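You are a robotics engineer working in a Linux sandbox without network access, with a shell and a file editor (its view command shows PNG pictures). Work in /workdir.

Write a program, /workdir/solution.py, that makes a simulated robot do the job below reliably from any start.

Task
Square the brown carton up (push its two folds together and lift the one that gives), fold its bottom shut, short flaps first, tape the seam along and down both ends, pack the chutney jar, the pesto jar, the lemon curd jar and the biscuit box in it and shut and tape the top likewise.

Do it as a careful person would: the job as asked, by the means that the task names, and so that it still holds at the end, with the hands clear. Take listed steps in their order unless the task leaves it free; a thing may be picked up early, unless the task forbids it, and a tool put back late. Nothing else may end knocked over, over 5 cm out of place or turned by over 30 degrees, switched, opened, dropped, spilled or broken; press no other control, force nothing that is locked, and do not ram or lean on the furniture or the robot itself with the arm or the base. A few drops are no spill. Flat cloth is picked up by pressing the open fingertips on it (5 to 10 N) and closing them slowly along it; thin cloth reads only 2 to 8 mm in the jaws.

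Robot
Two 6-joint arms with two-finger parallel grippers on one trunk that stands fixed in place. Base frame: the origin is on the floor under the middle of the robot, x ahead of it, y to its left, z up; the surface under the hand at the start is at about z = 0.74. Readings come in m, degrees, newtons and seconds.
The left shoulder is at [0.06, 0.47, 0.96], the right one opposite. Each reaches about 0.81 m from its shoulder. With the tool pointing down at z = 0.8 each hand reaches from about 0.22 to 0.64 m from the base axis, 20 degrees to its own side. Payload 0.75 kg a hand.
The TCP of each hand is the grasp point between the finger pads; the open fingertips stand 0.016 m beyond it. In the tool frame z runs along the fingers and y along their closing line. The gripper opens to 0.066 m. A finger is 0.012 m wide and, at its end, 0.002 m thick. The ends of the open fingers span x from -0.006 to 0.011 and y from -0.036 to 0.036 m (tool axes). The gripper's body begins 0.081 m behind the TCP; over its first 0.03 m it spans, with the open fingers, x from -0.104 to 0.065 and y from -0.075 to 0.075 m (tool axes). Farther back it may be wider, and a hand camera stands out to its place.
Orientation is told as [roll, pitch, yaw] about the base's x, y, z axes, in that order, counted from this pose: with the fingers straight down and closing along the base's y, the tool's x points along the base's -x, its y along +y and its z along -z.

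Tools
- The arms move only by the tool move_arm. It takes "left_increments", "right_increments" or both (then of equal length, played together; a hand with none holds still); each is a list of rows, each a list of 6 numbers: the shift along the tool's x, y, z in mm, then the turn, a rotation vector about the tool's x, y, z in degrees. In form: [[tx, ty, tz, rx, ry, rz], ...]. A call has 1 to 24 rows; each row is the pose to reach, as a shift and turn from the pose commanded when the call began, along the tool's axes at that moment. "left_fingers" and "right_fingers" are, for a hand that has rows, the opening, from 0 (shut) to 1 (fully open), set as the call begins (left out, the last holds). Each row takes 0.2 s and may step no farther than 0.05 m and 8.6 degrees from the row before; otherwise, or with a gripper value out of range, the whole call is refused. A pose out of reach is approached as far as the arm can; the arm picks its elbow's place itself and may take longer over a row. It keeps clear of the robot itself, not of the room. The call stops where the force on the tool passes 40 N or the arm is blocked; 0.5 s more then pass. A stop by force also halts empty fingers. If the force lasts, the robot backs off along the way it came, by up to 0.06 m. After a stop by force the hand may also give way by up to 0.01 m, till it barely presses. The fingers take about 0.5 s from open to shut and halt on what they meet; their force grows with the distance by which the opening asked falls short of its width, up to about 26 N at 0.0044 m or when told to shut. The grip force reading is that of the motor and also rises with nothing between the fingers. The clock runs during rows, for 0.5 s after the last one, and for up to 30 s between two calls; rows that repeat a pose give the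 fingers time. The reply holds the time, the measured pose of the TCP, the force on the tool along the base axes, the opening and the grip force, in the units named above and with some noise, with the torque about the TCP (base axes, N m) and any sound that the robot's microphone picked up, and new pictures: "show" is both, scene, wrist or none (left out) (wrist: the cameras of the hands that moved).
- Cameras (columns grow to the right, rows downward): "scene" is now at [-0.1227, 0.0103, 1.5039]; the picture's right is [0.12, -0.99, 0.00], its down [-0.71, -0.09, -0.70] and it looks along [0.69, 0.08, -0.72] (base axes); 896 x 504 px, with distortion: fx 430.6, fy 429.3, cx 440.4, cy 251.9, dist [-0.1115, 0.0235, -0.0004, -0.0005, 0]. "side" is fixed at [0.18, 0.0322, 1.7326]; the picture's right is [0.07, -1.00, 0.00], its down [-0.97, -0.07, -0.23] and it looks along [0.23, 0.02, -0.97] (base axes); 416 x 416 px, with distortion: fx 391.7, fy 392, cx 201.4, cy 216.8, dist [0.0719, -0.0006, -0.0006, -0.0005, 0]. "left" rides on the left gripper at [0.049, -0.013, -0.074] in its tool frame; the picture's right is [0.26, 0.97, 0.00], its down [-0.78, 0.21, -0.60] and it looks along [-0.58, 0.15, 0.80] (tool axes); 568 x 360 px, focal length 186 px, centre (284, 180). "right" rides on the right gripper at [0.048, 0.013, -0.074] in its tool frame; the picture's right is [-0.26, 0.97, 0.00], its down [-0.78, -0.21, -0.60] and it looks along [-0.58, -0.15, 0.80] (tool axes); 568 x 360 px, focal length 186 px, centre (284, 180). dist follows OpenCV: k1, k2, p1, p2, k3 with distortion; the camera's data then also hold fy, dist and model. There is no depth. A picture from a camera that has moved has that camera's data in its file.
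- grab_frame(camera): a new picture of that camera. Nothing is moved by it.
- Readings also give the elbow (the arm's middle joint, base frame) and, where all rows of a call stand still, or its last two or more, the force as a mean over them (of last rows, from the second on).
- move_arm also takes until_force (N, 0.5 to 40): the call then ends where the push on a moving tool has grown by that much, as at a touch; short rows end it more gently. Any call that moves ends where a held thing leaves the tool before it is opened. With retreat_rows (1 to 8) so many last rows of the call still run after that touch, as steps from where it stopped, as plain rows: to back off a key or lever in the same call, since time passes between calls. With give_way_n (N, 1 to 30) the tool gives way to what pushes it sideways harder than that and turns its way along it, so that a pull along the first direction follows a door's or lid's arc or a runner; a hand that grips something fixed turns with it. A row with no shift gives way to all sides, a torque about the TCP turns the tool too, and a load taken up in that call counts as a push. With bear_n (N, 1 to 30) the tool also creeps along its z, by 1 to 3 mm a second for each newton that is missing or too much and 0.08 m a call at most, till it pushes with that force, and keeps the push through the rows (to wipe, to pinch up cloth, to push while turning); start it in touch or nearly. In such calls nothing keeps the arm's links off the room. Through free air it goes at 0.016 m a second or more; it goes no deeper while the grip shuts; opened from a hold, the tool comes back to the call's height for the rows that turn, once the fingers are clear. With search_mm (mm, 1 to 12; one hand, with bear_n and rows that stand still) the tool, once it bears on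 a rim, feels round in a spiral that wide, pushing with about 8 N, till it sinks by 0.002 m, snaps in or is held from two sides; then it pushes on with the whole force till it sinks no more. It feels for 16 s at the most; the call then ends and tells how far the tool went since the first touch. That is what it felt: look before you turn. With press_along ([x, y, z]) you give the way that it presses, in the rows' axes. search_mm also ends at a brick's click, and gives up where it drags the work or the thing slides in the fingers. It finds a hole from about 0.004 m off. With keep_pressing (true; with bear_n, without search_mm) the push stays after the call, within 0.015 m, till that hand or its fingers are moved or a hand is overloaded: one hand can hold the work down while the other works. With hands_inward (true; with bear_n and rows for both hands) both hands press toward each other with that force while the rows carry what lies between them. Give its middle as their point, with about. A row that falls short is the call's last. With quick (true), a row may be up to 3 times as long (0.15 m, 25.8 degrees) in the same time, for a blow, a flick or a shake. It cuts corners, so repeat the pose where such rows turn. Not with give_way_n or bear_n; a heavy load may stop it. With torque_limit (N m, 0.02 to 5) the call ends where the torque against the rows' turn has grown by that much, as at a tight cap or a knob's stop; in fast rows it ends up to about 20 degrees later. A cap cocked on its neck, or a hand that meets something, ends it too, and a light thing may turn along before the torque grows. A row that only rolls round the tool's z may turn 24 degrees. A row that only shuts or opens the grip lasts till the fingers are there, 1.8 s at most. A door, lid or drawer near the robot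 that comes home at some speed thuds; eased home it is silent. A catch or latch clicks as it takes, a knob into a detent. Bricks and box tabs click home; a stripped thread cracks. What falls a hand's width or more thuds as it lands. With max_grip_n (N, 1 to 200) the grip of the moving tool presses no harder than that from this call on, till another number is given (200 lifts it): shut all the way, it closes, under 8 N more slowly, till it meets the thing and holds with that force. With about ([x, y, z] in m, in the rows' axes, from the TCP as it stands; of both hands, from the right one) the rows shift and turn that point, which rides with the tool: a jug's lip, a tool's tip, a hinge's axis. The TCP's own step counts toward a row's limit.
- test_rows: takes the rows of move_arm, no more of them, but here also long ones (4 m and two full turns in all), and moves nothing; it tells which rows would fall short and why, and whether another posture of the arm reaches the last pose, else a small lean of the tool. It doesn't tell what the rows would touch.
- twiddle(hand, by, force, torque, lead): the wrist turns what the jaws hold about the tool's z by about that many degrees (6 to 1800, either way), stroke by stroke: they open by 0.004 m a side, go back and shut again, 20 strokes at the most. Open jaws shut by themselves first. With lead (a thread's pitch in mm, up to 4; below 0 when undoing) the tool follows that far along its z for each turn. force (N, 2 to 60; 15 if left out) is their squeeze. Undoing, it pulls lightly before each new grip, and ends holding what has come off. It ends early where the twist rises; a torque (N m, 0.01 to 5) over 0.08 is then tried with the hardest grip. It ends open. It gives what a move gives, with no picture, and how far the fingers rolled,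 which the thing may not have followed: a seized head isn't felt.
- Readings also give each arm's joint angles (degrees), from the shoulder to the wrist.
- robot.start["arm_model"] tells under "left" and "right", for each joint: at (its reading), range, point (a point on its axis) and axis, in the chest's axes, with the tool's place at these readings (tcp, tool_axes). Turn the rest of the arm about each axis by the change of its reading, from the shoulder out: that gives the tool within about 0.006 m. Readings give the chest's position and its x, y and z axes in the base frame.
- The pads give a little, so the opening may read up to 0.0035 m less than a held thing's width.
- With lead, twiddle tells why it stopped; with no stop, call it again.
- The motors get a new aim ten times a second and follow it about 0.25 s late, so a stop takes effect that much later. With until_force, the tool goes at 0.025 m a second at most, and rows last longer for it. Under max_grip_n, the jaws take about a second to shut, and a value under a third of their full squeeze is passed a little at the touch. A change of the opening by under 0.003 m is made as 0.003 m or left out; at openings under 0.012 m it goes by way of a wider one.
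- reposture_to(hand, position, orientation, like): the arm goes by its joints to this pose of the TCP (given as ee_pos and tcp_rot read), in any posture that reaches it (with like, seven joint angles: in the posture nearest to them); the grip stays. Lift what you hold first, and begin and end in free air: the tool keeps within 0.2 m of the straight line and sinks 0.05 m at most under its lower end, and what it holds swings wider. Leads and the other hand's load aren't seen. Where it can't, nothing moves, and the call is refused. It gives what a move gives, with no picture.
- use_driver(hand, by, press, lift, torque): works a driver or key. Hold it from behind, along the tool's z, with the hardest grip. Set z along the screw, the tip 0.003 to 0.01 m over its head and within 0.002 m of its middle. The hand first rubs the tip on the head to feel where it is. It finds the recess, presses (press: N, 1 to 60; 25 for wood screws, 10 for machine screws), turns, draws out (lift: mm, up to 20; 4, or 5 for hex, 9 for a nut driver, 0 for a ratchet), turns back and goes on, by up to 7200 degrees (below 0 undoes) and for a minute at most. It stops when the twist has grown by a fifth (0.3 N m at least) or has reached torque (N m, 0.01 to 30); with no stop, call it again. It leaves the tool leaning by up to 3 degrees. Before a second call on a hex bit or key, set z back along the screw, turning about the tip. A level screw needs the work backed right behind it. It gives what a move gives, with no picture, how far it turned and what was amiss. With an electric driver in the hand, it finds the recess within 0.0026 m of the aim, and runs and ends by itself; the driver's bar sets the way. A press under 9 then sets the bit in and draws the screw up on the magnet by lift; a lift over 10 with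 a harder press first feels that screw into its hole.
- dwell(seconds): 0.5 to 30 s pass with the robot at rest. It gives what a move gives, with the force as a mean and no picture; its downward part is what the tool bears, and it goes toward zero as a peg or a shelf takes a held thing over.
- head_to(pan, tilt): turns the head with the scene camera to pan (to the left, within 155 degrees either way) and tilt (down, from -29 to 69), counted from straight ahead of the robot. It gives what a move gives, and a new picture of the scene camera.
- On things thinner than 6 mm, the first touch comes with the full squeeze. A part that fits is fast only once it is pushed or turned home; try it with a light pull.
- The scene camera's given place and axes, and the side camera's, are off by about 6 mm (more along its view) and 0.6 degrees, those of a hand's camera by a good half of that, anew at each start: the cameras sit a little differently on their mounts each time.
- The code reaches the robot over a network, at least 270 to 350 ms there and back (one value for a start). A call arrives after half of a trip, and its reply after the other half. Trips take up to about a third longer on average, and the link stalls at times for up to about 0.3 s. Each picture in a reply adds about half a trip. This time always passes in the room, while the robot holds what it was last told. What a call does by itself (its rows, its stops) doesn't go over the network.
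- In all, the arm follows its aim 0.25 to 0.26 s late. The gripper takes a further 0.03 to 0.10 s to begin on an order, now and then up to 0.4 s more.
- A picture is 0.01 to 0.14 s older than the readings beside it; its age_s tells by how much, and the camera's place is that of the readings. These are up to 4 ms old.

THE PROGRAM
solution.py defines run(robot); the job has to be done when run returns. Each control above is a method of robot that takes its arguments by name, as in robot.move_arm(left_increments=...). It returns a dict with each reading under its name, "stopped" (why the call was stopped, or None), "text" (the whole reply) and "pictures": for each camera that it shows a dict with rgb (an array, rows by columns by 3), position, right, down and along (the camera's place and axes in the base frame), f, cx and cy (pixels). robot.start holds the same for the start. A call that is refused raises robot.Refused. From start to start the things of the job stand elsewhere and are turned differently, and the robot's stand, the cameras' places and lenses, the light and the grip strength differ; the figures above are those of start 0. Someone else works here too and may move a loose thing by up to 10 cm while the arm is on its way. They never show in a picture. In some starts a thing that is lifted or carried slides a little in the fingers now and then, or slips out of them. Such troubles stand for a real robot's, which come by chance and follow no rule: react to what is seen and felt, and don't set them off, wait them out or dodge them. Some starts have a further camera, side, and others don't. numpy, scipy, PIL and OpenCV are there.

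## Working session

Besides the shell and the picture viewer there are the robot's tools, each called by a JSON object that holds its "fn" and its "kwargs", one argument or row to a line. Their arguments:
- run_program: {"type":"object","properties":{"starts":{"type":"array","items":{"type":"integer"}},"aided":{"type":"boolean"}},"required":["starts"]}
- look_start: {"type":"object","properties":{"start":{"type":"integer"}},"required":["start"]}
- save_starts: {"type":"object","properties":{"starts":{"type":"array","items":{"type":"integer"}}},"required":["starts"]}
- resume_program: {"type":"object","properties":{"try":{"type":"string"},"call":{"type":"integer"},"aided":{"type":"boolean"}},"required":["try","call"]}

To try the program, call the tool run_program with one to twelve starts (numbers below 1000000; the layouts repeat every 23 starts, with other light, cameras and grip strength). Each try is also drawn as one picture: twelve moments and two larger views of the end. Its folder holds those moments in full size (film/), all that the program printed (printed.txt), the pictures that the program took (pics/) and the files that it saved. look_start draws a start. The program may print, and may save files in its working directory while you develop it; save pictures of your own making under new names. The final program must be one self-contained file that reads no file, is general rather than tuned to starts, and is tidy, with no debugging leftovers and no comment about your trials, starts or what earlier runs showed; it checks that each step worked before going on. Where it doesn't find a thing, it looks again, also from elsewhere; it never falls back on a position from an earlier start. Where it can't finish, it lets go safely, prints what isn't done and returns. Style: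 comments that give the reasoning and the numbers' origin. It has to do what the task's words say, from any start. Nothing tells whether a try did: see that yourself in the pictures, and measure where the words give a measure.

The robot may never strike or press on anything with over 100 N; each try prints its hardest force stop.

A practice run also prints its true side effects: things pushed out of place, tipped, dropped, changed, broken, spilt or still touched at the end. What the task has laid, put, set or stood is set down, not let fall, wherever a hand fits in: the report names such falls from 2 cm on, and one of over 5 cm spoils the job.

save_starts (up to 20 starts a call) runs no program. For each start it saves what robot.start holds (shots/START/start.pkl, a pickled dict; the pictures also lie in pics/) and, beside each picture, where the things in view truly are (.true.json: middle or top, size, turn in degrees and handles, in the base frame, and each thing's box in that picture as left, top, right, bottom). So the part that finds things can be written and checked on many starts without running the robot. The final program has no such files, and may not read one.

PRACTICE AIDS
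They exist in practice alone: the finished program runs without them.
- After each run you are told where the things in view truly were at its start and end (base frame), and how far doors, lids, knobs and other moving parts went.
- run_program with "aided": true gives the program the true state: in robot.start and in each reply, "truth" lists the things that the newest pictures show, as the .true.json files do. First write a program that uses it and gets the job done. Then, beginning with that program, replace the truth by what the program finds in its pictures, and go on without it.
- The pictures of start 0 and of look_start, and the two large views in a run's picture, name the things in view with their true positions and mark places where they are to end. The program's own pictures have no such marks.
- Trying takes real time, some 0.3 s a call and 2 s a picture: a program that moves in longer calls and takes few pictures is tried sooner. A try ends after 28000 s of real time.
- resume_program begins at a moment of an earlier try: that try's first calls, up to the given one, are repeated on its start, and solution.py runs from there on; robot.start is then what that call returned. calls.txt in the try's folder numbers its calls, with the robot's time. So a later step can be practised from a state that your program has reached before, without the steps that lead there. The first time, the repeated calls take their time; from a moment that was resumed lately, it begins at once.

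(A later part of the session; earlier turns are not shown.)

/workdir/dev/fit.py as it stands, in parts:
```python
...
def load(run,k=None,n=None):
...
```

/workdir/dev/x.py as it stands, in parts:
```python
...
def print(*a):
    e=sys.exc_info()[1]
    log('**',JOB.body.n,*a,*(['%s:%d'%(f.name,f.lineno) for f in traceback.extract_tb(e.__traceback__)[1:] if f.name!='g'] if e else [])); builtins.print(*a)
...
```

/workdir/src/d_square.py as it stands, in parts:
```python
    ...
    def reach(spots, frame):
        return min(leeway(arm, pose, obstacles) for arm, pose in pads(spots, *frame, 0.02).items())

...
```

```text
truly, at the end (base frame, m): chutney jar middle [0.266, -0.118, 0.782], turned -32.0 degrees; pesto jar middle [0.329, -0.159, 0.781], turned -28.0 degrees; lemon curd jar middle [0.395, -0.141, 0.782], turned 39.0 degrees; biscuit box middle [0.335, -0.081, 0.776], turned 59.0 degrees; brown carton back top flap middle [0.313, -0.153, 0.843], turned to 90.2 degrees (shut 90.0, open 0.0); brown carton right top flap middle [0.384, -0.155, 0.839], turned to 90.0 degrees (shut 90.0, open 0.0); brown carton back wall middle [0.293, -0.185, 0.792], turned to 92.6 degrees (shut 90.0, open 0.0); brown carton left top flap middle [0.279, -0.083, 0.839], turned to 90.0 degrees (shut 90.0, open 0.0); brown carton front top flap middle [0.35, -0.085, 0.843], turned to 90.3 degrees (shut 90.0, open 0.0); brown carton right wall middle [0.417, -0.175, 0.792], turned to 87.4 degrees (shut 90.0, open 0.0); brown carton left wall middle [0.246, -0.063, 0.792], turned to 87.4 degrees (shut 90.0, open 0.0); brown carton back bottom flap middle [0.313, -0.153, 0.742], turned to 90.0 degrees (shut 90.0, open 0.0); brown carton left bottom flap middle [0.279, -0.083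, 0.745], turned to 89.7 degrees (shut 90.0, open 0.0); brown carton front bottom flap middle [0.35, -0.085, 0.742], turned to 90.0 degrees (shut 90.0, open 0.0); pantry tray middle [0.558, 0.212, 0.746], turned 81.0 degrees
truly, parts that move: brown carton left bottom flap turns from 90 (shut) to 0 (open) degrees: 0 at the start, -4.8 to 95 on the way, 89.7 at the end; brown carton front bottom flap turns from 90 (shut) to 0 (open) degrees: 0 at the start, -52.4 to 90.3 on the way, 90 at the end; brown carton left wall turns from 90 (shut) to 0 (open) degrees: 2 at the start, 2 to 135 on the way, 87.4 at the end; brown carton back bottom flap turns from 90 (shut) to 0 (open) degrees: 0 at the start, -13.3 to 90.3 on the way, 90 at the end; brown carton back wall turns from 90 (shut) to 0 (open) degrees: 178 at the start, 45 to 178 on the way, 92.6 at the end; brown carton left top flap turns from 90 (shut) to 0 (open) degrees: 0 at the start, -30.3 to 107.3 on the way, 90 at the end; brown carton front top flap turns from 90 (shut) to 0 (open) degrees: 0 at the start, -52.3 to 90.3 on the way, 90.3 at the end; brown carton back top flap turns from 90 (shut) to 0 (open) degrees: 0 at the start, -53.2 to 90.3 on the way, 90.2 at the end
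While squaring the carton up: the left hand does not get hold of the tube's flap.
While shutting and taping the bottom: the tape does not take.
While shutting and taping the bottom: the tape does not cover the seam and both ends.
ALL DONE

start 154: the program ran to its end; ended at 992 s after 554 calls; force stops 0; side effects: none; picture: runs/127_start154/film.png
truly, at the start (base frame, m): chutney jar middle [0.663, 0.129, 0.778], turned 78.0 degrees; brown carton inside top [0.489, -0.097, 0.818], turned -125.0 degrees; pesto jar middle [0.583, 0.135, 0.778], turned 87.0 degrees; lemon curd jar middle [0.503, 0.141, 0.778], turned 96.0 degrees; biscuit box middle [0.423, 0.148, 0.774], turned 86.0 degrees; brown carton back bottom flap middle [0.367, -0.194, 0.751], turned to 0.0 degrees (shut 90.0, open 0.0); brown carton front bottom flap middle [0.453, -0.071, 0.742], turned to 0.0 degrees (shut 90.0, open 0.0); brown carton left bottom flap middle [0.471, -0.053, 0.748], turned to 0.0 degrees (shut 90.0, open 0.0); brown carton back wall middle [0.44, -0.245, 0.751], turned to 178.0 degrees (shut 90.0, open 0.0); pantry tray middle [0.535, 0.139, 0.746], turned 86.0 degrees; brown carton left wall middle [0.54, -0.102, 0.748], turned to 2.0 degrees (shut 90.0, open 0.0); brown carton back top flap middle [0.513, -0.296, 0.751], turned to 0.0 degrees (shut 90.0, open 0.0); brown carton left top flap middle [0.61, -0.15, 0.748], turned to 0.0 degrees (shut 90.0, open 0.0); brown carton front top flap middle [0.599, -0.173, 0.742], turned to 0.0 degrees (shut 90.0, open 0.0)
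truly, at the end (base frame, m): brown carton middle [0.428, -0.019, 0.866], turned 148.0 degrees; chutney jar middle [0.663, 0.129, 0.778], turned 78.0 degrees; brown carton inside top [0.387, -0.084, 0.911], turned 148.0 degrees; pesto jar middle [0.583, 0.135, 0.778], turned 87.0 degrees; lemon curd jar middle [0.503, 0.141, 0.778], turned 96.0 degrees; biscuit box middle [0.423, 0.148, 0.774], turned 86.0 degrees; brown carton back bottom flap middle [0.361, -0.113, 0.917], turned to 90.2 degrees (shut 90.0, open 0.0); brown carton back wall middle [0.341, -0.146, 0.866], turned to 92.6 degrees (shut 90.0, open 0.0); brown carton left bottom flap middle [0.439, -0.114, 0.913], turned to 90.0 degrees (shut 90.0, open 0.0); brown carton right bottom flap middle [0.33, -0.05, 0.913], turned to 90.0 degrees (shut 90.0, open 0.0); brown carton front bottom flap middle [0.408, -0.051, 0.917], turned to 90.3 degrees (shut 90.0, open 0.0); brown carton left wall middle [0.471, -0.136, 0.866], turned to 87.4 degrees (shut 90.0, open 0.0); red tape gun middle [0.338, -0.331, 0.767], turned 76.0 degrees; brown carton right wall middle [0.298, -0.028, 0.866], turned to 87.4 degrees (shut 90.0, open 0.0); brown carton back top flap middle [0.342, -0.145, 0.778], turned to 0.9 degrees (shut 90.0, open 0.0); brown carton left top flap middle [0.472, -0.136, 0.782], turned to -1.2 degrees (shut 90.0, open 0.0)
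truly, parts that move: brown carton back bottom flap turns from 90 (shut) to 0 (open) degrees: 0 at the start, -12.6 to 90.3 on the way, 90.2 at the end; brown carton front bottom flap turns from 90 (shut) to 0 (open) degrees: 0 at the start, -55 to 90.3 on the way, 90.3 at the end; brown carton left bottom flap turns from 90 (shut) to 0 (open) degrees: 0 at the start, -1.2 to 97.4 on the way, 90 at the end; brown carton back wall turns from 90 (shut) to 0 (open) degrees: 178 at the start, 45 to 178 on the way, 92.6 at the end; brown carton left wall turns from 90 (shut) to 0 (open) degrees: 2 at the start, 2 to 135 on the way, 87.4 at the end; brown carton back top flap turns from 90 (shut) to 0 (open) degrees: 0 at the start, -1.6 to 4.6 on the way, 0.9 at the end; brown carton left top flap turns from 90 (shut) to 0 (open) degrees: 0 at the start, -1.3 to 0 on the way, -1.2 at the end; brown carton front top flap turns from 90 (shut) to 0 (open) degrees: 0 at the start, -0.1 to 4.3 on the way, 1.1 at the end
While shutting and taping the bottom: stopped in row 6 (right hand): the held thing left the tool.
While shutting and taping the bottom: the right hand does not get hold of the tape gun.
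While shutting and taping the bottom: the right hand does not get hold of the tape gun.
While shutting and taping the bottom: the right hand does not get hold of the tape gun.
While shutting and taping the bottom: the right hand does not get hold of the tape gun.
While shutting and taping the bottom: the right hand does not get hold of the tape gun.
NOT DONE shutting and taping the bottom

start 156: the program ran to its end; ended at 1409 s after 844 calls; force stops 0; side effects: none; picture: runs/127_start156/film.png
truly, at the start (base frame, m): chutney jar middle [0.614, 0.076, 0.778], turned 57.0 degrees; brown carton inside top [0.513, -0.213, 0.818], turned -134.0 degrees; pesto jar middle [0.542, 0.11, 0.778], turned 66.0 degrees; lemon curd jar middle [0.469, 0.143, 0.778], turned 75.0 degrees; biscuit box middle [0.396, 0.177, 0.774], turned 65.0 degrees; brown carton back bottom flap middle [0.377, -0.289, 0.751], turned to 0.0 degrees (shut 90.0, open 0.0); brown carton right bottom flap middle [0.362, -0.31, 0.744], turned to -0.0 degrees (shut 90.0, open 0.0); brown carton front bottom flap middle [0.481, -0.182, 0.742], turned to 0.0 degrees (shut 90.0, open 0.0); pantry tray middle [0.498, 0.13, 0.746], turned 65.0 degrees; brown carton left bottom flap middle [0.502, -0.167, 0.748], turned to 0.0 degrees (shut 90.0, open 0.0); brown carton back wall middle [0.44, -0.351, 0.751], turned to 178.0 degrees (shut 90.0, open 0.0); brown carton left wall middle [0.562, -0.226, 0.748], turned to 2.0 degrees (shut 90.0, open 0.0); brown carton back top flap middle [0.504, -0.413, 0.751], turned to 0.0 degrees (shut 90.0, open 0.0); brown carton front top flap middle [0.609, -0.306, 0.742], turned to 0.0 degrees (shut 90.0, open 0.0); brown carton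 left top flap middle [0.623, -0.285, 0.748], turned to 0.0 degrees (shut 90.0, open 0.0)
truly, at the end (base frame, m): brown carton middle [0.398, -0.048, 0.792], turned -32.0 degrees; chutney jar middle [0.297, -0.114, 0.782], turned -21.0 degrees; brown carton inside top [0.357, -0.113, 0.748], turned -32.0 degrees; pesto jar middle [0.358, -0.155, 0.781], turned -33.0 degrees; lemon curd jar middle [0.42, -0.131, 0.782], turned 44.0 degrees; biscuit box middle [0.363, -0.077, 0.776], turned 59.0 degrees; brown carton back top flap middle [0.342, -0.149, 0.843], turned to 90.2 degrees (shut 90.0, open 0.0); brown carton right top flap middle [0.413, -0.15, 0.839], turned to 90.0 degrees (shut 90.0, open 0.0); brown carton back wall middle [0.321, -0.181, 0.792], turned to 92.5 degrees (shut 90.0, open 0.0); brown carton left top flap middle [0.307, -0.079, 0.839], turned to 90.0 degrees (shut 90.0, open 0.0); brown carton front top flap middle [0.378, -0.08, 0.843], turned to 90.3 degrees (shut 90.0, open 0.0); brown carton right wall middle [0.446, -0.169, 0.792], turned to 87.5 degrees (shut 90.0, open 0.0); brown carton left wall middle [0.273, -0.06, 0.792], turned to 87.5 degrees (shut 90.0, open 0.0); brown carton back bottom flap middle [0.342, -0.149, 0.742], turned to 90.0 degrees (shut 90.0, open 0.0); brown carton left bottom flap middle [0.307, -0.079, 0.745], turned to 89.7 degrees (shut 90.0, open 0.0); brown carton front bottom flap middle [0.378, -0.08, 0.742], turned to 90.0 degrees (shut 90.0, open 0.0)
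truly, parts that move: brown carton back bottom flap turns from 90 (shut) to 0 (open) degrees: 0 at the start, -12.7 to 90.3 on the way, 90 at the end; brown carton right bottom flap turns from 90 (shut) to 0 (open) degrees: -0 at the start, -0.1 to 106.1 on the way, 89.7 at the end; brown carton front bottom flap turns from 90 (shut) to 0 (open) degrees: 0 at the start, -54.1 to 90.3 on the way, 90 at the end; brown carton left bottom flap turns from 90 (shut) to 0 (open) degrees: 0 at the start, -1.8 to 98.4 on the way, 89.7 at the end; brown carton back wall turns from 90 (shut) to 0 (open) degrees: 178 at the start, 45 to 178 on the way, 92.5 at the end; brown carton left wall turns from 90 (shut) to 0 (open) degrees: 2 at the start, 2 to 135 on the way, 87.5 at the end; brown carton back top flap turns from 90 (shut) to 0 (open) degrees: 0 at the start, -46.4 to 90.3 on the way, 90.2 at the end; brown carton front top flap turns from 90 (shut) to 0 (open) degrees: 0 at the start, -46 to 90.3 on the way, 90.3 at the end
ALL DONE

start 157: the program ran to its end; ended at 967 s after 555 calls; force stops 0; side effects: none; picture: runs/127_start157/film.png
truly, at the start (base frame, m): brown carton middle [0.401, -0.202, 0.742], turned -68.0 degrees; chutney jar middle [0.628, 0.089, 0.778], turned 61.0 degrees; brown carton inside top [0.36, -0.219, 0.818], turned -68.0 degrees; pesto jar middle [0.553, 0.118, 0.778], turned 70.0 degrees; lemon curd jar middle [0.478, 0.147, 0.778], turned 79.0 degrees; biscuit box middle [0.404, 0.175, 0.774], turned 69.0 degrees; brown carton left wall middle [0.392, -0.179, 0.748], turned to 2.0 degrees (shut 90.0, open 0.0); brown carton back wall middle [0.457, -0.341, 0.751], turned to 178.0 degrees (shut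 90.0, open 0.0); brown carton left bottom flap middle [0.313, -0.21, 0.748], turned to 0.0 degrees (shut 90.0, open 0.0); brown carton front bottom flap middle [0.319, -0.235, 0.742], turned to 0.0 degrees (shut 90.0, open 0.0); brown carton back bottom flap middle [0.375, -0.374, 0.751], turned to 0.0 degrees (shut 90.0, open 0.0); brown carton left top flap middle [0.471, -0.147, 0.748], turned to 0.0 degrees (shut 90.0, open 0.0); brown carton front top flap middle [0.484, -0.169, 0.742], turned to 0.0 degrees (shut 90.0, open 0.0); pantry tray middle [0.508, 0.135, 0.746], turned 69.0 degrees; brown carton back top flap middle [0.54, -0.308, 0.751], turned to 0.0 degrees (shut 90.0, open 0.0); red tape gun middle [0.545, -0.486, 0.769], turned 3.0 degrees
truly, at the end (base frame, m): brown carton middle [0.409, -0.067, 0.866], turned 144.0 degrees; chutney jar middle [0.628, 0.089, 0.778], turned 61.0 degrees; brown carton inside top [0.363, -0.129, 0.911], turned 144.0 degrees; pesto jar middle [0.553, 0.118, 0.778], turned 70.0 degrees; lemon curd jar middle [0.478, 0.147, 0.778], turned 79.0 degrees; biscuit box middle [0.404, 0.175, 0.774], turned 69.0 degrees; brown carton back bottom flap middle [0.336, -0.157, 0.917], turned to 90.2 degrees (shut 90.0, open 0.0); brown carton back wall middle [0.313, -0.188, 0.866], turned to 92.6 degrees (shut 90.0, open 0.0); brown carton left bottom flap middle [0.413, -0.164, 0.913], turned to 90.0 degrees (shut 90.0, open 0.0); brown carton right bottom flap middle [0.308, -0.091, 0.913], turned to 90.0 degrees (shut 90.0, open 0.0); brown carton front bottom flap middle [0.386, -0.098, 0.917], turned to 90.3 degrees (shut 90.0, open 0.0); brown carton left wall middle [0.443, -0.187, 0.866], turned to 87.4 degrees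 (shut 90.0, open 0.0); brown carton back top flap middle [0.314, -0.187, 0.778], turned to 1.6 degrees (shut 90.0, open 0.0); brown carton left top flap middle [0.444, -0.188, 0.782], turned to -1.0 degrees (shut 90.0, open 0.0); brown carton front top flap middle [0.409, -0.067, 0.778], turned to -0.9 degrees (shut 90.0, open 0.0); pantry tray middle [0.508, 0.135, 0.746], turned 69.0 degrees
truly, parts that move: brown carton left wall turns from 90 (shut) to 0 (open) degrees: 2 at the start, 2 to 135 on the way, 87.4 at the end; brown carton back wall turns from 90 (shut) to 0 (open) degrees: 178 at the start, 45 to 178 on the way, 92.6 at the end; brown carton left bottom flap turns from 90 (shut) to 0 (open) degrees: 0 at the start, -0.6 to 98.8 on the way, 90 at the end; brown carton front bottom flap turns from 90 (shut) to 0 (open) degrees: 0 at the start, -53.9 to 90.3 on the way, 90.3 at the end; brown carton back bottom flap turns from 90 (shut) to 0 (open) degrees: 0 at the start, -10.3 to 90.3 on the way, 90.2 at the end; brown carton left top flap turns from 90 (shut) to 0 (open) degrees: 0 at the start, -1.2 to 0 on the way, -1 at the end; brown carton front top flap turns from 90 (shut) to 0 (open) degrees: 0 at the start, -2.9 to 4.9 on the way, -0.9 at the end; brown carton back top flap turns from 90 (shut) to 0 (open) degrees: 0 at the start, -2.8 to 3.9 on the way, 1.6 at the end
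While shutting and taping the bottom: the tape does not cover the seam and both ends.
While shutting and taping the bottom: stopped in row 3 (right hand): the held thing left the tool.
While shutting and taping the bottom: the right hand cannot reach the tape gun.
While shutting and taping the bottom: the right hand cannot reach the tape gun.
While shutting and taping the bottom: the right hand cannot reach the tape gun.
While shutting and taping the bottom: the right hand cannot reach the tape gun.
NOT DONE shutting and taping the bottom
```

```bash
cd /workdir
W=210 ./L 127 '^\*\*|STOPPED' | grep -v "^STOPPED.*40 N" | head -70
```

```text
---- 127_start119
** 801 ALL DONE
---- 127_start122
** 329 While shutting and taping the bottom: stopped in row 3 (right hand): the force on the tool passed its limit at 40 N. seal:1908 lay_tape:1826 roll:1807 move:294 send:320
** 433 While shutting and taping the bottom: stopped in row 2 (right hand): the force on the tool passed its limit at 40 N. seal:1908 lay_tape:1826 roll:1807 move:294 send:320
** 541 While shutting and taping the bottom: stopped in row 3 (right hand): the force on the tool passed its limit at 40 N. seal:1908 lay_tape:1826 roll:1807 move:294 send:320
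** 633 While shutting and taping the bottom: stopped in row 1 (right hand): the force on the tool passed its limit at 40 N. seal:1908 lay_tape:1824 roll:1807 move:294 send:320
** 657 While shutting and taping the bottom: the left flap jams, and the carton slides. seal:1908 fold_flaps:1669 fold_left_flap:1602
** 1240 ALL DONE
---- 127_start124
** 815 ALL DONE
---- 127_start135
STOPPED 575 stopped in row 5 (left hand): the held thing left the tool; the commanded pose is now the measured one put_in:2177
** 575 While packing: stopped in row 5 (left hand): the held thing left the tool. pack:2215 pack_next:2209 put_in:2177 move:294 send:320
** 892 ALL DONE
---- 127_start136
** 777 ALL DONE
---- 127_start138
** 173 While squaring the carton up: the left hand does not get hold of the tube's flap. square_up:1411 bend_square:1342
** 395 While shutting and taping the bottom: the tape does not take. seal:1908 lay_tape:1845
** 589 While shutting and taping the bottom: the tape does not cover the seam and both ends. seal:1910
** 1142 ALL DONE
---- 127_start154
STOPPED 399 stopped in row 6 (right hand): the held thing left the tool; the commanded pose is now the measured one swing_gun:1745
** 399 While shutting and taping the bottom: stopped in row 6 (right hand): the held thing left the tool. seal:1908 return_gun:1750 swing_gun:1745 travel:349 move:294 send:320
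** 430 While shutting and taping the bottom: the right hand does not get hold of the tape gun. seal:1913 take_gun:2416 take_gun:1738
** 459 While shutting and taping the bottom: the right hand does not get hold of the tape gun. seal:1913 take_gun:2416 take_gun:1738
** 488 While shutting and taping the bottom: the right hand does not get hold of the tape gun. seal:1913 take_gun:2416 take_gun:1738
** 517 While shutting and taping the bottom: the right hand does not get hold of the tape gun. seal:1913 take_gun:2416 take_gun:1738
** 546 While shutting and taping the bottom: the right hand does not get hold of the tape gun. seal:1913 take_gun:2416 take_gun:1738
** 552 NOT DONE shutting and taping the bottom
---- 127_start156
** 842 ALL DONE
---- 127_start157
** 418 While shutting and taping the bottom: the tape does not cover the seam and both ends. seal:1910
STOPPED 458 stopped in row 3 (right hand): the held thing left the tool; the commanded pose is now the measured one lay_tape:1820
** 459 While shutting and taping the bottom: stopped in row 3 (right hand): the held thing left the tool. seal:1908 lay_tape:1820 roll:1807 move:294 send:320
** 481 While shutting and taping the bottom: the right hand cannot reach the tape gun. seal:1908 take_gun:2416 take_gun:1714 gun_grasp:1704
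** 503 While shutting and taping the bottom: the right hand cannot reach the tape gun. seal:1908 take_gun:2416 take_gun:1714 gun_grasp:1704
** 525 While shutting and taping the bottom: the right hand cannot reach the tape gun. seal:1908 take_gun:2416 take_gun:1714 gun_grasp:1704
** 547 While shutting and taping the bottom: the right hand cannot reach the tape gun. seal:1908 take_gun:2416 take_gun:1714 gun_grasp:1704
** 553 NOT DONE shutting and taping the bottom
---- 127_start31
STOPPED 278 stopped in row 6 (right hand): the held thing left the tool; the commanded pose is now the measured one swing_gun:1745
** 278 While shutting and taping the bottom: stopped in row 6 (right hand): the held thing left the tool. seal:1908 lay_tape:1800 swing_gun:1745 travel:349 move:294 send:320
** 834 ALL DONE
---- 127_start57
** 216 While squaring the carton up: the left hand does not get hold of the tube's flap. square_up:1411 bend_square:1342
STOPPED 760 stopped in row 8 (right hand): the held thing left the tool; the commanded pose is now the measured one take_gun:1727
** 890 ALL DONE
---- 127_start78
** 561 While packing: a thing is no longer where it was. pack:2215 pack_next:2207 bring_nearer:2148 take_thing:2108
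STOPPED 597 stopped in row 6 (left hand): the held thing left the tool; the commanded pose is now the measured one put_in:2177
** 597 While packing: stopped in row 6 (left hand): the held thing left the tool. pack:2215 pack_next:2209 put_in:2177 move:294 send:320
** 848 ALL DONE
20:26
```

```bash
cd /workdir && cat src/b_vision2.py | sed -n '/^def find_gun/,/^def find_table_edge/p'; sed -n '/^class View/,/^class Eyes/p' src/b_vision.py; ls runs/127_start154 runs/127_start154/film | head -40
```

```text
def find_gun(view, around, half):
    """The front end of the tape gun's red handle (21 by 131 mm) and the way from there to its nose.

    The roll's red hub tells which end is the front.  From afar the handle's flank shows too, so it is
    sought at half its height; from close above, at its top.
    """
    plan = Plan(view, flat(around) + Z * (TABLE + (0.04 if view.arm else 0.029)), half)
    blobs = list(plan.blobs((plan.red - plan.green > 0.33) & (plan.green - plan.blue < 0.5 * (plan.red - plan.green)), 600))
    for (middle, way, length, width), (hub, *_) in itertools.permutations(blobs, 2):
        if 0.11 < length < 0.175 and width < 0.07 and 0.08 < abs((hub - middle) @ way) < 0.17:
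            way = way * np.sign((hub - middle) @ way)
            return middle + way * (length / 2 if view.arm else 0.066), way
    return None


def find_table_edge(view):
class View:
    """One picture, with its camera's pose: `axes` has the picture's right, down and along as columns."""

    def __init__(self, picture, camera, arm=None):
        self.camera, self.arm, self.joints = camera, arm, arm and arm.told_joints
        rgb = cv2.GaussianBlur(np.asarray(picture["rgb"], np.float32), (0, 0), 0.7)
        # Table and walls are nearly white: scaled to a grey of 180, they take out cast and exposure.
        blue = rgb[..., 2]
        pale = rgb[(blue > max(0.65 * np.percentile(blue, 95), 70)) & (rgb[..., 0] < 1.9 * blue)]
        gain = 180 / (np.median(pale, 0) if len(pale) > 3000 else np.float32((185, 172, 152)))
        self.rgb, self.glare = rgb * gain, min(225, 245 * gain[1])  # green above `glare` is too bright to have a colour
        self.focus = vec(picture["f"], picture.get("fy", picture["f"]))
        self.middle = vec(picture["cx"], picture["cy"]) - 0.5
        self.lens = vec(*picture.get("dist", [0] * 5))
        axes = np.column_stack([picture["right"], picture["down"], picture["along"]])
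        self.told = self.pose = vec(*picture["position"]), Rotation.from_matrix(axes).as_matrix()

    def corrected(self, errors):
        """The camera's pose, given the shift and turn of its mount and then its arm's joint offsets."""
        eye, axes = self.arm.corrected(self.told, self.joints, errors[6:]) if self.arm else self.told
        return eye + axes @ errors[:3], axes @ spin(errors[3:6])

    def project(self, points, pose=None):
        eye, axes = pose or self.pose
        local = (np.atleast_2d(points) - eye) @ axes
        x, y = np.clip(local[:, :2] / np.maximum(local[:, 2:], 1e-3), -2, 2).T
        k1, k2, p1, p2, k3 = self.lens
        r = x * x + y * y
        radial = 1 + r * (k1 + r * (k2 + r * k3))
        return np.column_stack([x * radial + 2 * p1 * x * y + p2 * (r + 2 * x * x),
                                y * radial + 2 * p2 * x * y + p1 * (r + 2 * y * y)]) * self.focus + self.middle

    def rays(self, pixels):
        plain = (np.reshape(pixels, (-1, 1, 2)) - self.middle) / self.focus
        plain = cv2.undistortPoints(plain, np.eye(3), self.lens).reshape(-1, 2)
        return np.column_stack([plain, np.ones(len(plain))]) @ self.pose[1].T

    def at_height(self, pixels, z):
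        eye, rays = self.pose[0], self.rays(pixels)
        return eye + rays * (z - eye[2]) / rays[:, 2:]

    def sample(self, image, pixels):
        """Values of `image` at an array of pixels; not a number outside the picture."""
        maps = np.asarray(pixels, np.float32)
        return cv2.remap(image, maps[..., 0], maps[..., 1], cv2.INTER_LINEAR, borderValue=(np.nan,) * 3)

    def strip(self, start, along, across, length):
        """Logarithms of the colours on a flat strip 140 mm wide, at 1 mm a pixel."""
        rows, columns = np.mgrid[0:round(length * 1000), -70:71][..., None] / 1000
        points = start + rows * along + columns * across
        return np.log(np.nan_to_num(self.sample(self.rgb, self.project(points.reshape(-1, 3)).reshape(len(rows), -1, 2))) + 6)

    def outline(self, boards):
        """Points of the boards' edges that lie against the background, and the outward way in the picture."""
        middles, axes, halves = boards
        which, local, tangent, outward = [], [], [], []
        for board in range(len(middles)):
            for run, across in ((0, 1), (1, 0)):
                count = int(halves[board, run] / 0.003)
                for sign in (1, -1):
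                    points = np.zeros((count, 3))
                    points[:, run], points[:, across] = (np.arange(count) + 0.5) / count * 2 - 1, sign
                    which += [board] * count
                    local.append(points)
                    tangent += [axes[board, run]] * count
                    outward += [axes[board, across] * sign] * count
        which, local, tangent, outward = np.array(which), np.vstack(local), np.array(tangent), np.array(outward)
        eye = self.pose[0]
        away = np.cross(tangent, board_points(boards, which, local) - eye)
        away *= (np.sign((away * outward).sum(1)) / np.linalg.norm(away, axis=1))[:, None]
        local[:, 2] = np.sign((away * axes[which, 2]).sum(1))  # of a board's two faces, the one that shows outermost
        points = board_points(boards, which, local)
        pixels = self.project(points)
        run = self.project(points + tangent * 0.001) - pixels
        normals = run[:, ::-1] * (1, -1) / (np.linalg.norm(run, axis=1, keepdims=True) + 1e-9)
        normals *= np.sign(((self.project(points + away * 0.001) - pixels) * normals).sum(1))[:, None]
        depth = (points - eye) @ self.pose[1][:, 2]
        keep = (depth > 0.03) & (pixels > 3).all(1) & (pixels < np.array(self.rgb.shape[1::-1]) - 4).all(1)
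        for beyond in (0.5, 2.5, 5):
            rays = points + away * (depth * beyond / self.focus[0])[:, None] - eye
            keep[keep] = np.isinf(first_hit(boards, eye, rays[keep]))
        return which[keep], local[keep], pixels[keep], normals[keep]

    def edges(self, pixels, normals, reach):
        """How far along its normal each point is from a step from brown to paler, how clear that is, and
        whether something black is at the point.

        The step is sought in the blue channel, in which card and table differ most.  It needs brown on
        its inner side, which leaves out the black robot.
        """
        if not len(pixels):
            return np.zeros(0), np.zeros(0), np.zeros(0, bool)
        steps = np.arange(-reach - 6, reach + 7)
        lines = pixels[:, None] + normals[:, None] * steps[:, None]
        aside = normals[:, None, ::-1] * (1, -1)
        red, _, blue = np.moveaxis(sum(self.sample(self.rgb, lines + aside * k) for k in (-1, 0, 1)) / 3, 2, 0)
        tint = np.log((red + 6) / (blue + 6))

        def shifted(values, by):
            return values[:, 6 + by:values.shape[1] - 6 + by]

        rise = shifted(blue, 1) - shifted(blue, -1)
        brown = np.fmax.reduce([shifted(tint, k) for k in (-2, -3, -4, -6)])
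        paler = np.clip((brown - shifted(tint, 3) - 0.12) / 0.15, 0, 1) * (brown > 0.25)
        clear = np.nan_to_num(np.clip(rise / (shifted(blue, 2) + 10) / 0.25, 0, 1) * paler)
        rise = np.nan_to_num(rise)
        peak = (rise >= np.roll(rise, 1, 1)) & (rise > np.roll(rise, -1, 1))
        peak[:, [0, -1]] = False
        best = np.argmax(clear * peak * np.exp(-(steps[6:-6] / reach) ** 2), 1)
        rows = np.arange(len(best))
        before, here, after = (rise[rows, np.clip(best + k, 0, 2 * reach)] for k in (-1, 0, 1))
        fine = np.clip((before - after) / (2 * (before - 2 * here + after) - 1e-6), -0.5, 0.5)
        black = (red < 75) & (tint < 0.25)
        return best - reach + fine, (clear * peak)[rows, best], black[:, reach + 2:reach + 11].any(1)

    def brown(self):
        """1 where the picture has the colour of card, -1 where not, 0 where the black robot may hide it."""
        red, green, blue = np.moveaxis(np.log(self.rgb + 6), 2, 0)
        tint = red - blue
        card = (tint > 0.27) & (tint < 0.9) & (red - green > 0.28 * tint) & (red - green < 0.6 * tint)
        return np.where(card, 1, np.where(self.rgb.max(2) < 75, 0, -1)).astype(np.float32)

    def silhouette(self, boards):
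        mask = np.zeros(self.rgb.shape[:2], np.uint8)
        corners = np.array(list(itertools.product((-1, 1), repeat=3)))
        for board in range(len(boards[0])):
            pixels = self.project(board_points(boards, np.full(8, board), corners))
            cv2.fillConvexPoly(mask, cv2.convexHull(np.round(pixels).astype(np.int32)), 1)
        return mask

    def search(self, carton, span, swing):
        """The carton, moved by up to `span` pixels and `swing` degrees, where it covers the most brown."""
        brown, found = np.pad(self.brown(), span, constant_values=-1), []
        for yaw in np.arange(-swing, swing + 1, 5):
            guess = carton.changed(changes(yaw=yaw))
            for reach in (span, 8):  # the second round takes out what perspective has changed
                mask = self.silhouette(guess.boards())
                x, y, w, h = cv2.boundingRect(mask)
                window = brown[y + span - reach:y + span + reach + h, x + span - reach:x + span + reach + w]
                cover = cv2.matchTemplate(window, mask[y:y + h, x:x + w].astype(np.float32), cv2.TM_CCORR)
                _, score, _, best = cv2.minMaxLoc(cover)
                there = self.at_height(self.project(guess.centre) + best - reach, guess.centre[2])[0]
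                guess = guess.changed(changes(shift=(there - guess.centre)[:2]))
            found.append((score, guess))
        return max(found, key=lambda entry: entry[0])[1]


class Eyes:
runs/127_start154:
calls.txt
film
film.png
fits.pkl
hist.pkl
log.txt
pics
printed.txt
solution.py
trace.txt

runs/127_start154/film:
00_0s.png
01_520s.png
02_592s.png
03_624s.png
04_731s.png
05_767s.png
06_831s.png
07_875s.png
08_924s.png
09_927s.png
10_971s.png
11_992s.png
```

```bash
cd /workdir && cat dev/pic.py; ls runs/127_start154/pics | sed -n '/^0*[34]/p' | tail -5; ls runs/127_start154/pics | wc -l; W=200 ./TR 127_start154 396 432; ./L 127_start154 . | sed -n '/STOPPED 399/,$p' | head -20 | cut -c1-200
```

```text
"""pic.py RUN:call[:cam] ... -> v/m.png ; env CROP, SC, COLS. Picture of that call (log numbering)."""
import sys,glob,os,re,json
from PIL import Image,ImageDraw
crop=tuple(map(int,os.environ.get('CROP','280,130,620,400').split(','))); sc=float(os.environ.get('SC',1.5)); cols=int(os.environ.get('COLS',3))
ims=[]
for a in sys.argv[1:]:
    run,ns=a.split(':'); d='/workdir/runs/'+run
    calls=[l for l in open(d+'/calls.txt') if re.match(r'\s*\d+',l)]
    ns_=[int(l.split()[0]) for l in calls if 'grab_frame' in l or 'head_to' in l]
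    fs=[f for f in sorted(glob.glob(d+'/pics/*.png'),key=lambda f:int(os.path.basename(f).split('_')[0])) if not os.path.basename(f).startswith('000')]
    pics=list(zip(ns_[::-1],fs[::-1]))
    for n in map(int,ns.split(',')):
        t,f=min(pics,key=lambda p:abs(p[0]-n-.4))
        im=Image.open(f).convert('RGB'); k=sc
        if 'scene' in f: im=im.crop(crop)
        else: k=sc*(crop[2]-crop[0])/im.width
        im=im.resize((int(im.width*k),int(im.height*k)),Image.LANCZOS); ImageDraw.Draw(im).text((3,3),'%s #%d %s'%(run,n,os.path.basename(f)[:-4]),fill=(0,0,255)); ims.append(im)
w=max(i.width for i in ims);h=max(i.height for i in ims)
W=Image.new('RGB',(w*min(cols,len(ims)),h*((len(ims)+cols-1)//cols)))
for k,i in enumerate(ims): W.paste(i,(k%cols*w,k//cols*h))
W.save('/workdir/v/m.png'); print(W.size)
496_scene.png
497_scene.json
497_scene.png
499_right.json
499_right.png
348

397 swing_gun:1744 r(553 -203 1058) lag(46 -161 9) F(7 4 1) g21.6
398 swing_gun:1744 r(671 -494 1113) lag(2 1 5) F(7 -1 1) g21.6
399 swing_gun:1745 r(641 -491 871) lag(-4 0 -15) F(-2 -1 -1)
400 let_go:2241 l(297 274 1065) lag(-0 -0 -0) F(-1 0 -3) r(485 -489 986) lag(-1 0 -1) F(1 -0 -4)
401 let_go:2244 r(476 -491 1013) lag(-0 1 -9) F(8 0 2)
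402 let_go:2247 l(300 269 1070) lag(-1 0 -5) F(-4 5 -4)
404 let_go:2247 r(415 -366 1037) lag(-115 97 28) F(5 2 0)
405 let_go:2247 r(324 -285 1062) lag(-25 15 4) F(5 3 1)
406 let_go:2247 r(299 -272 1068) lag(-1 2 -2) F(5 3 1)
412 check_tape:1892 r(535 -231 966) lag(-2 -1 -1) F(-10 -7 -3)
414 check_tape:1894 r(300 -269 1064) lag(-1 -1 1) F(5 4 3)
415 take_gun:1712 r(369 -470 1065) lag(3 -0 1) F(7 -0 2)
417 take_gun:1714 r(301 -369 920) lag(1 0 0) F(6 0 -0)
419 take_gun:1712 r(372 -471 1065) lag(-1 1 1) F(-5 1 -4)
421 take_gun:1714 r(302 -370 920) lag(-0 1 1) F(7 2 -0)
423 take_gun:1712 r(372 -470 1065) lag(-1 0 0) F(-6 -0 -4)
425 take_gun:1714 r(302 -368 919) lag(-0 -1 1) F(6 2 1)
427 take_gun:1712 r(372 -469 1066) lag(-0 -1 -1) F(-6 0 -4)
429 take_gun:1714 r(302 -368 918) lag(0 -1 2) F(5 2 0)
431 let_go:2241 l(299 270 1068) lag(-0 -0 -1) F(-4 3 -4) r(301 -368 919) lag(0 0 -0) F(-2 -1 -0)
432 let_go:2244 r(299 -375 1004) lag(1 0 0) F(1 1 -4)
STOPPED 399 stopped in row 6 (right hand): the held thing left the tool; the commanded pose is now the measured one swing_gun:1745
  [399] heard: thud
** 399 While shutting and taping the bottom: stopped in row 6 (right hand): the held thing left the tool. seal:1908 return_gun:1750 swing_gun:1745 travel:349 move:294 send:320
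== let_go call 399 t 647
#409 seal:1900 sh(91) T (385 -82 866) yaw 148 tilt 0 c87 u(90 90 90 90) | d(1 -1 -3) r(1 0 0) c0 u(0 -8 -0 -3)
== check_tape call 409 t 666
#410 check_tape:1887 sh(89) T (385 -82 866) yaw 148 tilt 0 c87 u(90 90 90 90) | d(2 -1 -3) r(1 0 0) c0 u(0 -0 -0 -1)
  tape #411 (55 46 37 26 24 24 30 38 47 53)
  tape #411 (70 67)
  tape #413 (28 26)
== take_gun' call 414 t 678
** 430 While shutting and taping the bottom: the right hand does not get hold of the tape gun. seal:1913 take_gun:2416 take_gun:1738
== let_go' call 430 t 719
#438 seal:1900 sh(91) T (385 -82 866) yaw 148 tilt 0 c87 u(90 90 90 90) | d(2 -1 -4) r(1 0 0) c1 u(0 -8 -0 -3)
== check_tape' call 438 t 730
#439 check_tape:1887 sh(89) T (385 -82 866) yaw 148 tilt 0 c87 u(90 90 90 90) | d(2 -2 -4) r(1 -0 0) c1 u(0 -0 -0 -1)
  tape #440 (55 46 38 27 22 24 29 37 46 54)
  tape #440 (73 66)
  tape #442 (27 26)
== take_gun'' call 443 t 742
```

View /workdir/runs/127_start154/film/10_971s.png

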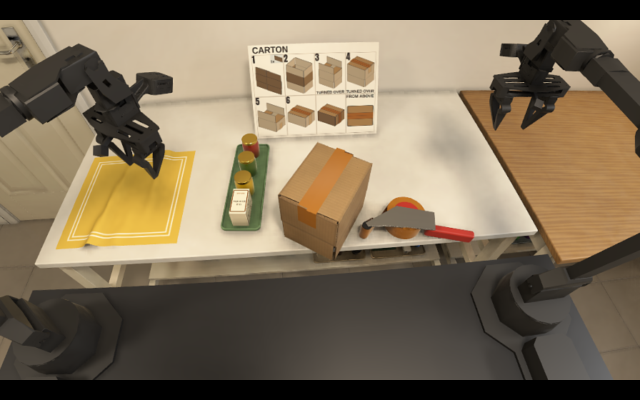

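```bash
cd /workdir && CROP=330,130,800,420 SC=1.3 COLS=2 python3 dev/pic.py 127_start154:416,418 127_start157:480 127_start31:290; W=230 ./TR 127_start157 455 460; W=200 ./TR 127_start31 276 279; python3 - <<'E'
import pickle
for r in ('127_start154','127_start157','127_start31','127_start57'):
    h=pickle.load(open('/workdir/runs/%s/hist.pkl'%r,'rb'))
    for k,v in h.items():
        s=pickle.loads(v); t=s['T'].get('red tape gun')
        if t and ('gun' in k or 'let_go' in k or k=='end'): print(r,k,s['n'],{a:t[a] for a in t if a in('centre','yaw','handles','at','foot_top_z','tilt','size')})
E
```

```text
(1222, 774)

455 swing_gun:1744 r(442 -318 1048) lag(-1 2 5) F(7 0 -1) g21.8
456 swing_gun:1745 r(402 -309 932) lag(0 3 3) F(0 -1 -1) g21.8
458 lay_tape:1820 r(433 -264 917) lag(79 59 -68) F(2 0 1) T (354 -118 866) yaw 144 c87 u(90 90 90 90) gun?
460 let_go:2241 l(308 -79 925) lag(-0 0 -2) F(2 -4 -4) r(514 -352 1072) lag(-0 0 -3) F(1 0 -4)

276 swing_gun:1744 r(398 -263 1029) lag(-36 50 103) F(2 0 -9) g21.8
277 swing_gun:1744 r(429 -296 1048) lag(-1 -1 5) F(2 -0 -6) g21.8
278 swing_gun:1745 r(423 -291 940) lag(2 -3 -5) F(-2 -0 -1)
279 let_go:2241 l(318 -75 932) lag(1 1 -8) F(-1 2 0) r(495 -363 1107) lag(0 0 -2) F(2 -2 -3)
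127_start154 take_gun 291 {'centre': [0.487, -0.469, 0.769], 'size': [0.307, 0.125, 0.058], 'yaw': 12.0, 'tilt': 0, 'foot_top_z': [0.74, 0.798], 'handles': [[0.399, -0.506, 0.769]], 'at': 164}
127_start154 let_go 399 {'centre': [0.338, -0.331, 0.767], 'size': [0.307, 0.125, 0.058], 'yaw': 76.0, 'tilt': 176, 'foot_top_z': [0.726, 0.808], 'handles': [[0.299, -0.417, 0.761]], 'at': 399}
127_start154 take_gun' 414 {'centre': [0.338, -0.331, 0.767], 'size': [0.307, 0.125, 0.058], 'yaw': 76.0, 'tilt': 176, 'foot_top_z': [0.726, 0.808], 'handles': [[0.299, -0.417, 0.761]], 'at': 414}
127_start154 let_go' 430 {'centre': [0.338, -0.331, 0.767], 'size': [0.307, 0.125, 0.058], 'yaw': 76.0, 'tilt': 176, 'foot_top_z': [0.726, 0.808], 'handles': [[0.299, -0.417, 0.761]], 'at': 430}
127_start154 take_gun'' 443 {'centre': [0.338, -0.331, 0.767], 'size': [0.307, 0.125, 0.058], 'yaw': 76.0, 'tilt': 176, 'foot_top_z': [0.726, 0.808], 'handles': [[0.299, -0.417, 0.761]], 'at': 443}
127_start154 let_go'' 459 {'centre': [0.338, -0.331, 0.767], 'size': [0.307, 0.125, 0.058], 'yaw': 76.0, 'tilt': 176, 'foot_top_z': [0.726, 0.808], 'handles': [[0.299, -0.417, 0.761]], 'at': 459}
127_start154 take_gun''' 472 {'centre': [0.338, -0.331, 0.767], 'size': [0.307, 0.125, 0.058], 'yaw': 76.0, 'tilt': 176, 'foot_top_z': [0.726, 0.808], 'handles': [[0.299, -0.417, 0.761]], 'at': 472}
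127_start154 let_go''' 488 {'centre': [0.338, -0.331, 0.767], 'size': [0.307, 0.125, 0.058], 'yaw': 76.0, 'tilt': 176, 'foot_top_z': [0.726, 0.808], 'handles': [[0.299, -0.417, 0.761]], 'at': 488}
127_start154 take_gun'''' 501 {'centre': [0.338, -0.331, 0.767], 'size': [0.307, 0.125, 0.058], 'yaw': 76.0, 'tilt': 176, 'foot_top_z': [0.726, 0.808], 'handles': [[0.299, -0.417, 0.761]], 'at': 501}
127_start154 let_go'''' 517 {'centre': [0.338, -0.331, 0.767], 'size': [0.307, 0.125, 0.058], 'yaw': 76.0, 'tilt': 176, 'foot_top_z': [0.726, 0.808], 'handles': [[0.299, -0.417, 0.761]], 'at': 517}
127_start154 take_gun''''' 530 {'centre': [0.338, -0.331, 0.767], 'size': [0.307, 0.125, 0.058], 'yaw': 76.0, 'tilt': 176, 'foot_top_z': [0.726, 0.808], 'handles': [[0.299, -0.417, 0.761]], 'at': 530}
127_start154 let_go''''' 546 {'centre': [0.338, -0.331, 0.767], 'size': [0.307, 0.125, 0.058], 'yaw': 76.0, 'tilt': 176, 'foot_top_z': [0.726, 0.808], 'handles': [[0.299, -0.417, 0.761]], 'at': 546}
127_start154 end 552 {'centre': [0.338, -0.331, 0.767], 'size': [0.307, 0.125, 0.058], 'yaw': 76.0, 'tilt': 176, 'foot_top_z': [0.726, 0.808], 'handles': [[0.299, -0.417, 0.761]], 'at': 552}
127_start157 take_gun 280 {'centre': [0.545, -0.486, 0.769], 'size': [0.307, 0.125, 0.058], 'yaw': 3.0, 'tilt': 0, 'foot_top_z': [0.74, 0.798], 'handles': [[0.453, -0.508, 0.769]], 'at': 162}
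127_start157 let_go 418 {'centre': [0.553, -0.484, 0.769], 'size': [0.307, 0.125, 0.058], 'yaw': 4.0, 'tilt': 0, 'foot_top_z': [0.74, 0.798], 'handles': [[0.461, -0.508, 0.769]], 'at': 417}
127_start157 take_gun' 437 {'centre': [0.553, -0.484, 0.769], 'size': [0.307, 0.125, 0.058], 'yaw': 4.0, 'tilt': 0, 'foot_top_z': [0.74, 0.798], 'handles': [[0.461, -0.508, 0.769]], 'at': 429}
127_start157 let_go' 459 {'centre': [0.467, -0.391, 1.044], 'size': [0.307, 0.125, 0.058], 'yaw': 113.0, 'tilt': 105, 'foot_top_z': [0.876, 1.211], 'handles': [[0.469, -0.422, 1.134]], 'at': 457}
127_start157 take_gun'' 479 {'centre': [0.587, -0.371, 0.769], 'size': [0.307, 0.125, 0.058], 'yaw': 160.0, 'tilt': 0, 'foot_top_z': [0.74, 0.798], 'handles': [[0.68, -0.387, 0.769]], 'at': 471}
127_start157 let_go'' 481 {'centre': [0.587, -0.371, 0.769], 'size': [0.307, 0.125, 0.058], 'yaw': 160.0, 'tilt': 0, 'foot_top_z': [0.74, 0.798], 'handles': [[0.68, -0.387, 0.769]], 'at': 471}
127_start157 take_gun''' 501 {'centre': [0.587, -0.371, 0.769], 'size': [0.307, 0.125, 0.058], 'yaw': 160.0, 'tilt': 0, 'foot_top_z': [0.74, 0.798], 'handles': [[0.68, -0.387, 0.769]], 'at': 493}
127_start157 let_go''' 503 {'centre': [0.587, -0.371, 0.769], 'size': [0.307, 0.125, 0.058], 'yaw': 160.0, 'tilt': 0, 'foot_top_z': [0.74, 0.798], 'handles': [[0.68, -0.387, 0.769]], 'at': 493}
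127_start157 take_gun'''' 523 {'centre': [0.587, -0.371, 0.769], 'size': [0.307, 0.125, 0.058], 'yaw': 160.0, 'tilt': 0, 'foot_top_z': [0.74, 0.798], 'handles': [[0.68, -0.387, 0.769]], 'at': 515}
127_start157 let_go'''' 525 {'centre': [0.587, -0.371, 0.769], 'size': [0.307, 0.125, 0.058], 'yaw': 160.0, 'tilt': 0, 'foot_top_z': [0.74, 0.798], 'handles': [[0.68, -0.387, 0.769]], 'at': 515}
127_start157 take_gun''''' 545 {'centre': [0.587, -0.371, 0.769], 'size': [0.307, 0.125, 0.058], 'yaw': 160.0, 'tilt': 0, 'foot_top_z': [0.74, 0.798], 'handles': [[0.68, -0.387, 0.769]], 'at': 537}
127_start157 let_go''''' 547 {'centre': [0.587, -0.371, 0.769], 'size': [0.307, 0.125, 0.058], 'yaw': 160.0, 'tilt': 0, 'foot_top_z': [0.74, 0.798], 'handles': [[0.68, -0.387, 0.769]], 'at': 537}
127_start157 end 553 {'centre': [0.587, -0.371, 0.769], 'size': [0.307, 0.125, 0.058], 'yaw': 160.0, 'tilt': 0, 'foot_top_z': [0.74, 0.798], 'handles': [[0.68, -0.387, 0.769]], 'at': 551}
127_start31 take_gun 260 {'centre': [0.484, -0.516, 0.769], 'size': [0.307, 0.125, 0.058], 'yaw': 23.0, 'tilt': 0, 'foot_top_z': [0.74, 0.798], 'handles': [[0.405, -0.569, 0.769]], 'at': 143}
127_start31 let_go 278 {'centre': [0.457, -0.362, 1.183], 'size': [0.307, 0.125, 0.058], 'yaw': 69.0, 'tilt': 111, 'foot_top_z': [1.028, 1.339], 'handles': [[0.429, -0.386, 1.271]], 'at': 277}
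127_start31 take_gun' 330 {'centre': [0.509, -0.279, 0.769], 'size': [0.307, 0.125, 0.058], 'yaw': -179.0, 'tilt': 0, 'foot_top_z': [0.74, 0.798], 'handles': [[0.602, -0.261, 0.769]], 'at': 287}
127_start31 take_gun'' 712 {'centre': [0.491, -0.513, 0.769], 'size': [0.307, 0.125, 0.058], 'yaw': 23.0, 'tilt': 0, 'foot_top_z': [0.74, 0.798], 'handles': [[0.412, -0.565, 0.769]], 'at': 443}
127_start31 end 834 {'centre': [0.494, -0.512, 0.769], 'size': [0.307, 0.125, 0.058], 'yaw': 23.0, 'tilt': 0, 'foot_top_z': [0.74, 0.798], 'handles': [[0.415, -0.564, 0.769]], 'at': 833}
127_start57 let_go 216 {'centre': [0.468, -0.591, 0.769], 'size': [0.307, 0.125, 0.058], 'yaw': 21.0, 'tilt': 0, 'foot_top_z': [0.74, 0.798], 'handles': [[0.387, -0.641, 0.769]], 'at': 180}
127_start57 take_gun 368 {'centre': [0.468, -0.591, 0.769], 'size': [0.307, 0.125, 0.058], 'yaw': 21.0, 'tilt': 0, 'foot_top_z': [0.74, 0.798], 'handles': [[0.387, -0.641, 0.769]], 'at': 180}
127_start57 take_gun' 750 {'centre': [0.47, -0.591, 0.769], 'size': [0.307, 0.125, 0.058], 'yaw': 20.0, 'tilt': 0, 'foot_top_z': [0.74, 0.798], 'handles': [[0.388, -0.64, 0.769]], 'at': 484}
127_start57 end 890 {'centre': [0.471, -0.592, 0.769], 'size': [0.307, 0.125, 0.058], 'yaw': 20.0, 'tilt': 0, 'foot_top_z': [0.74, 0.798], 'handles': [[0.389, -0.641, 0.769]], 'at': 884}
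```

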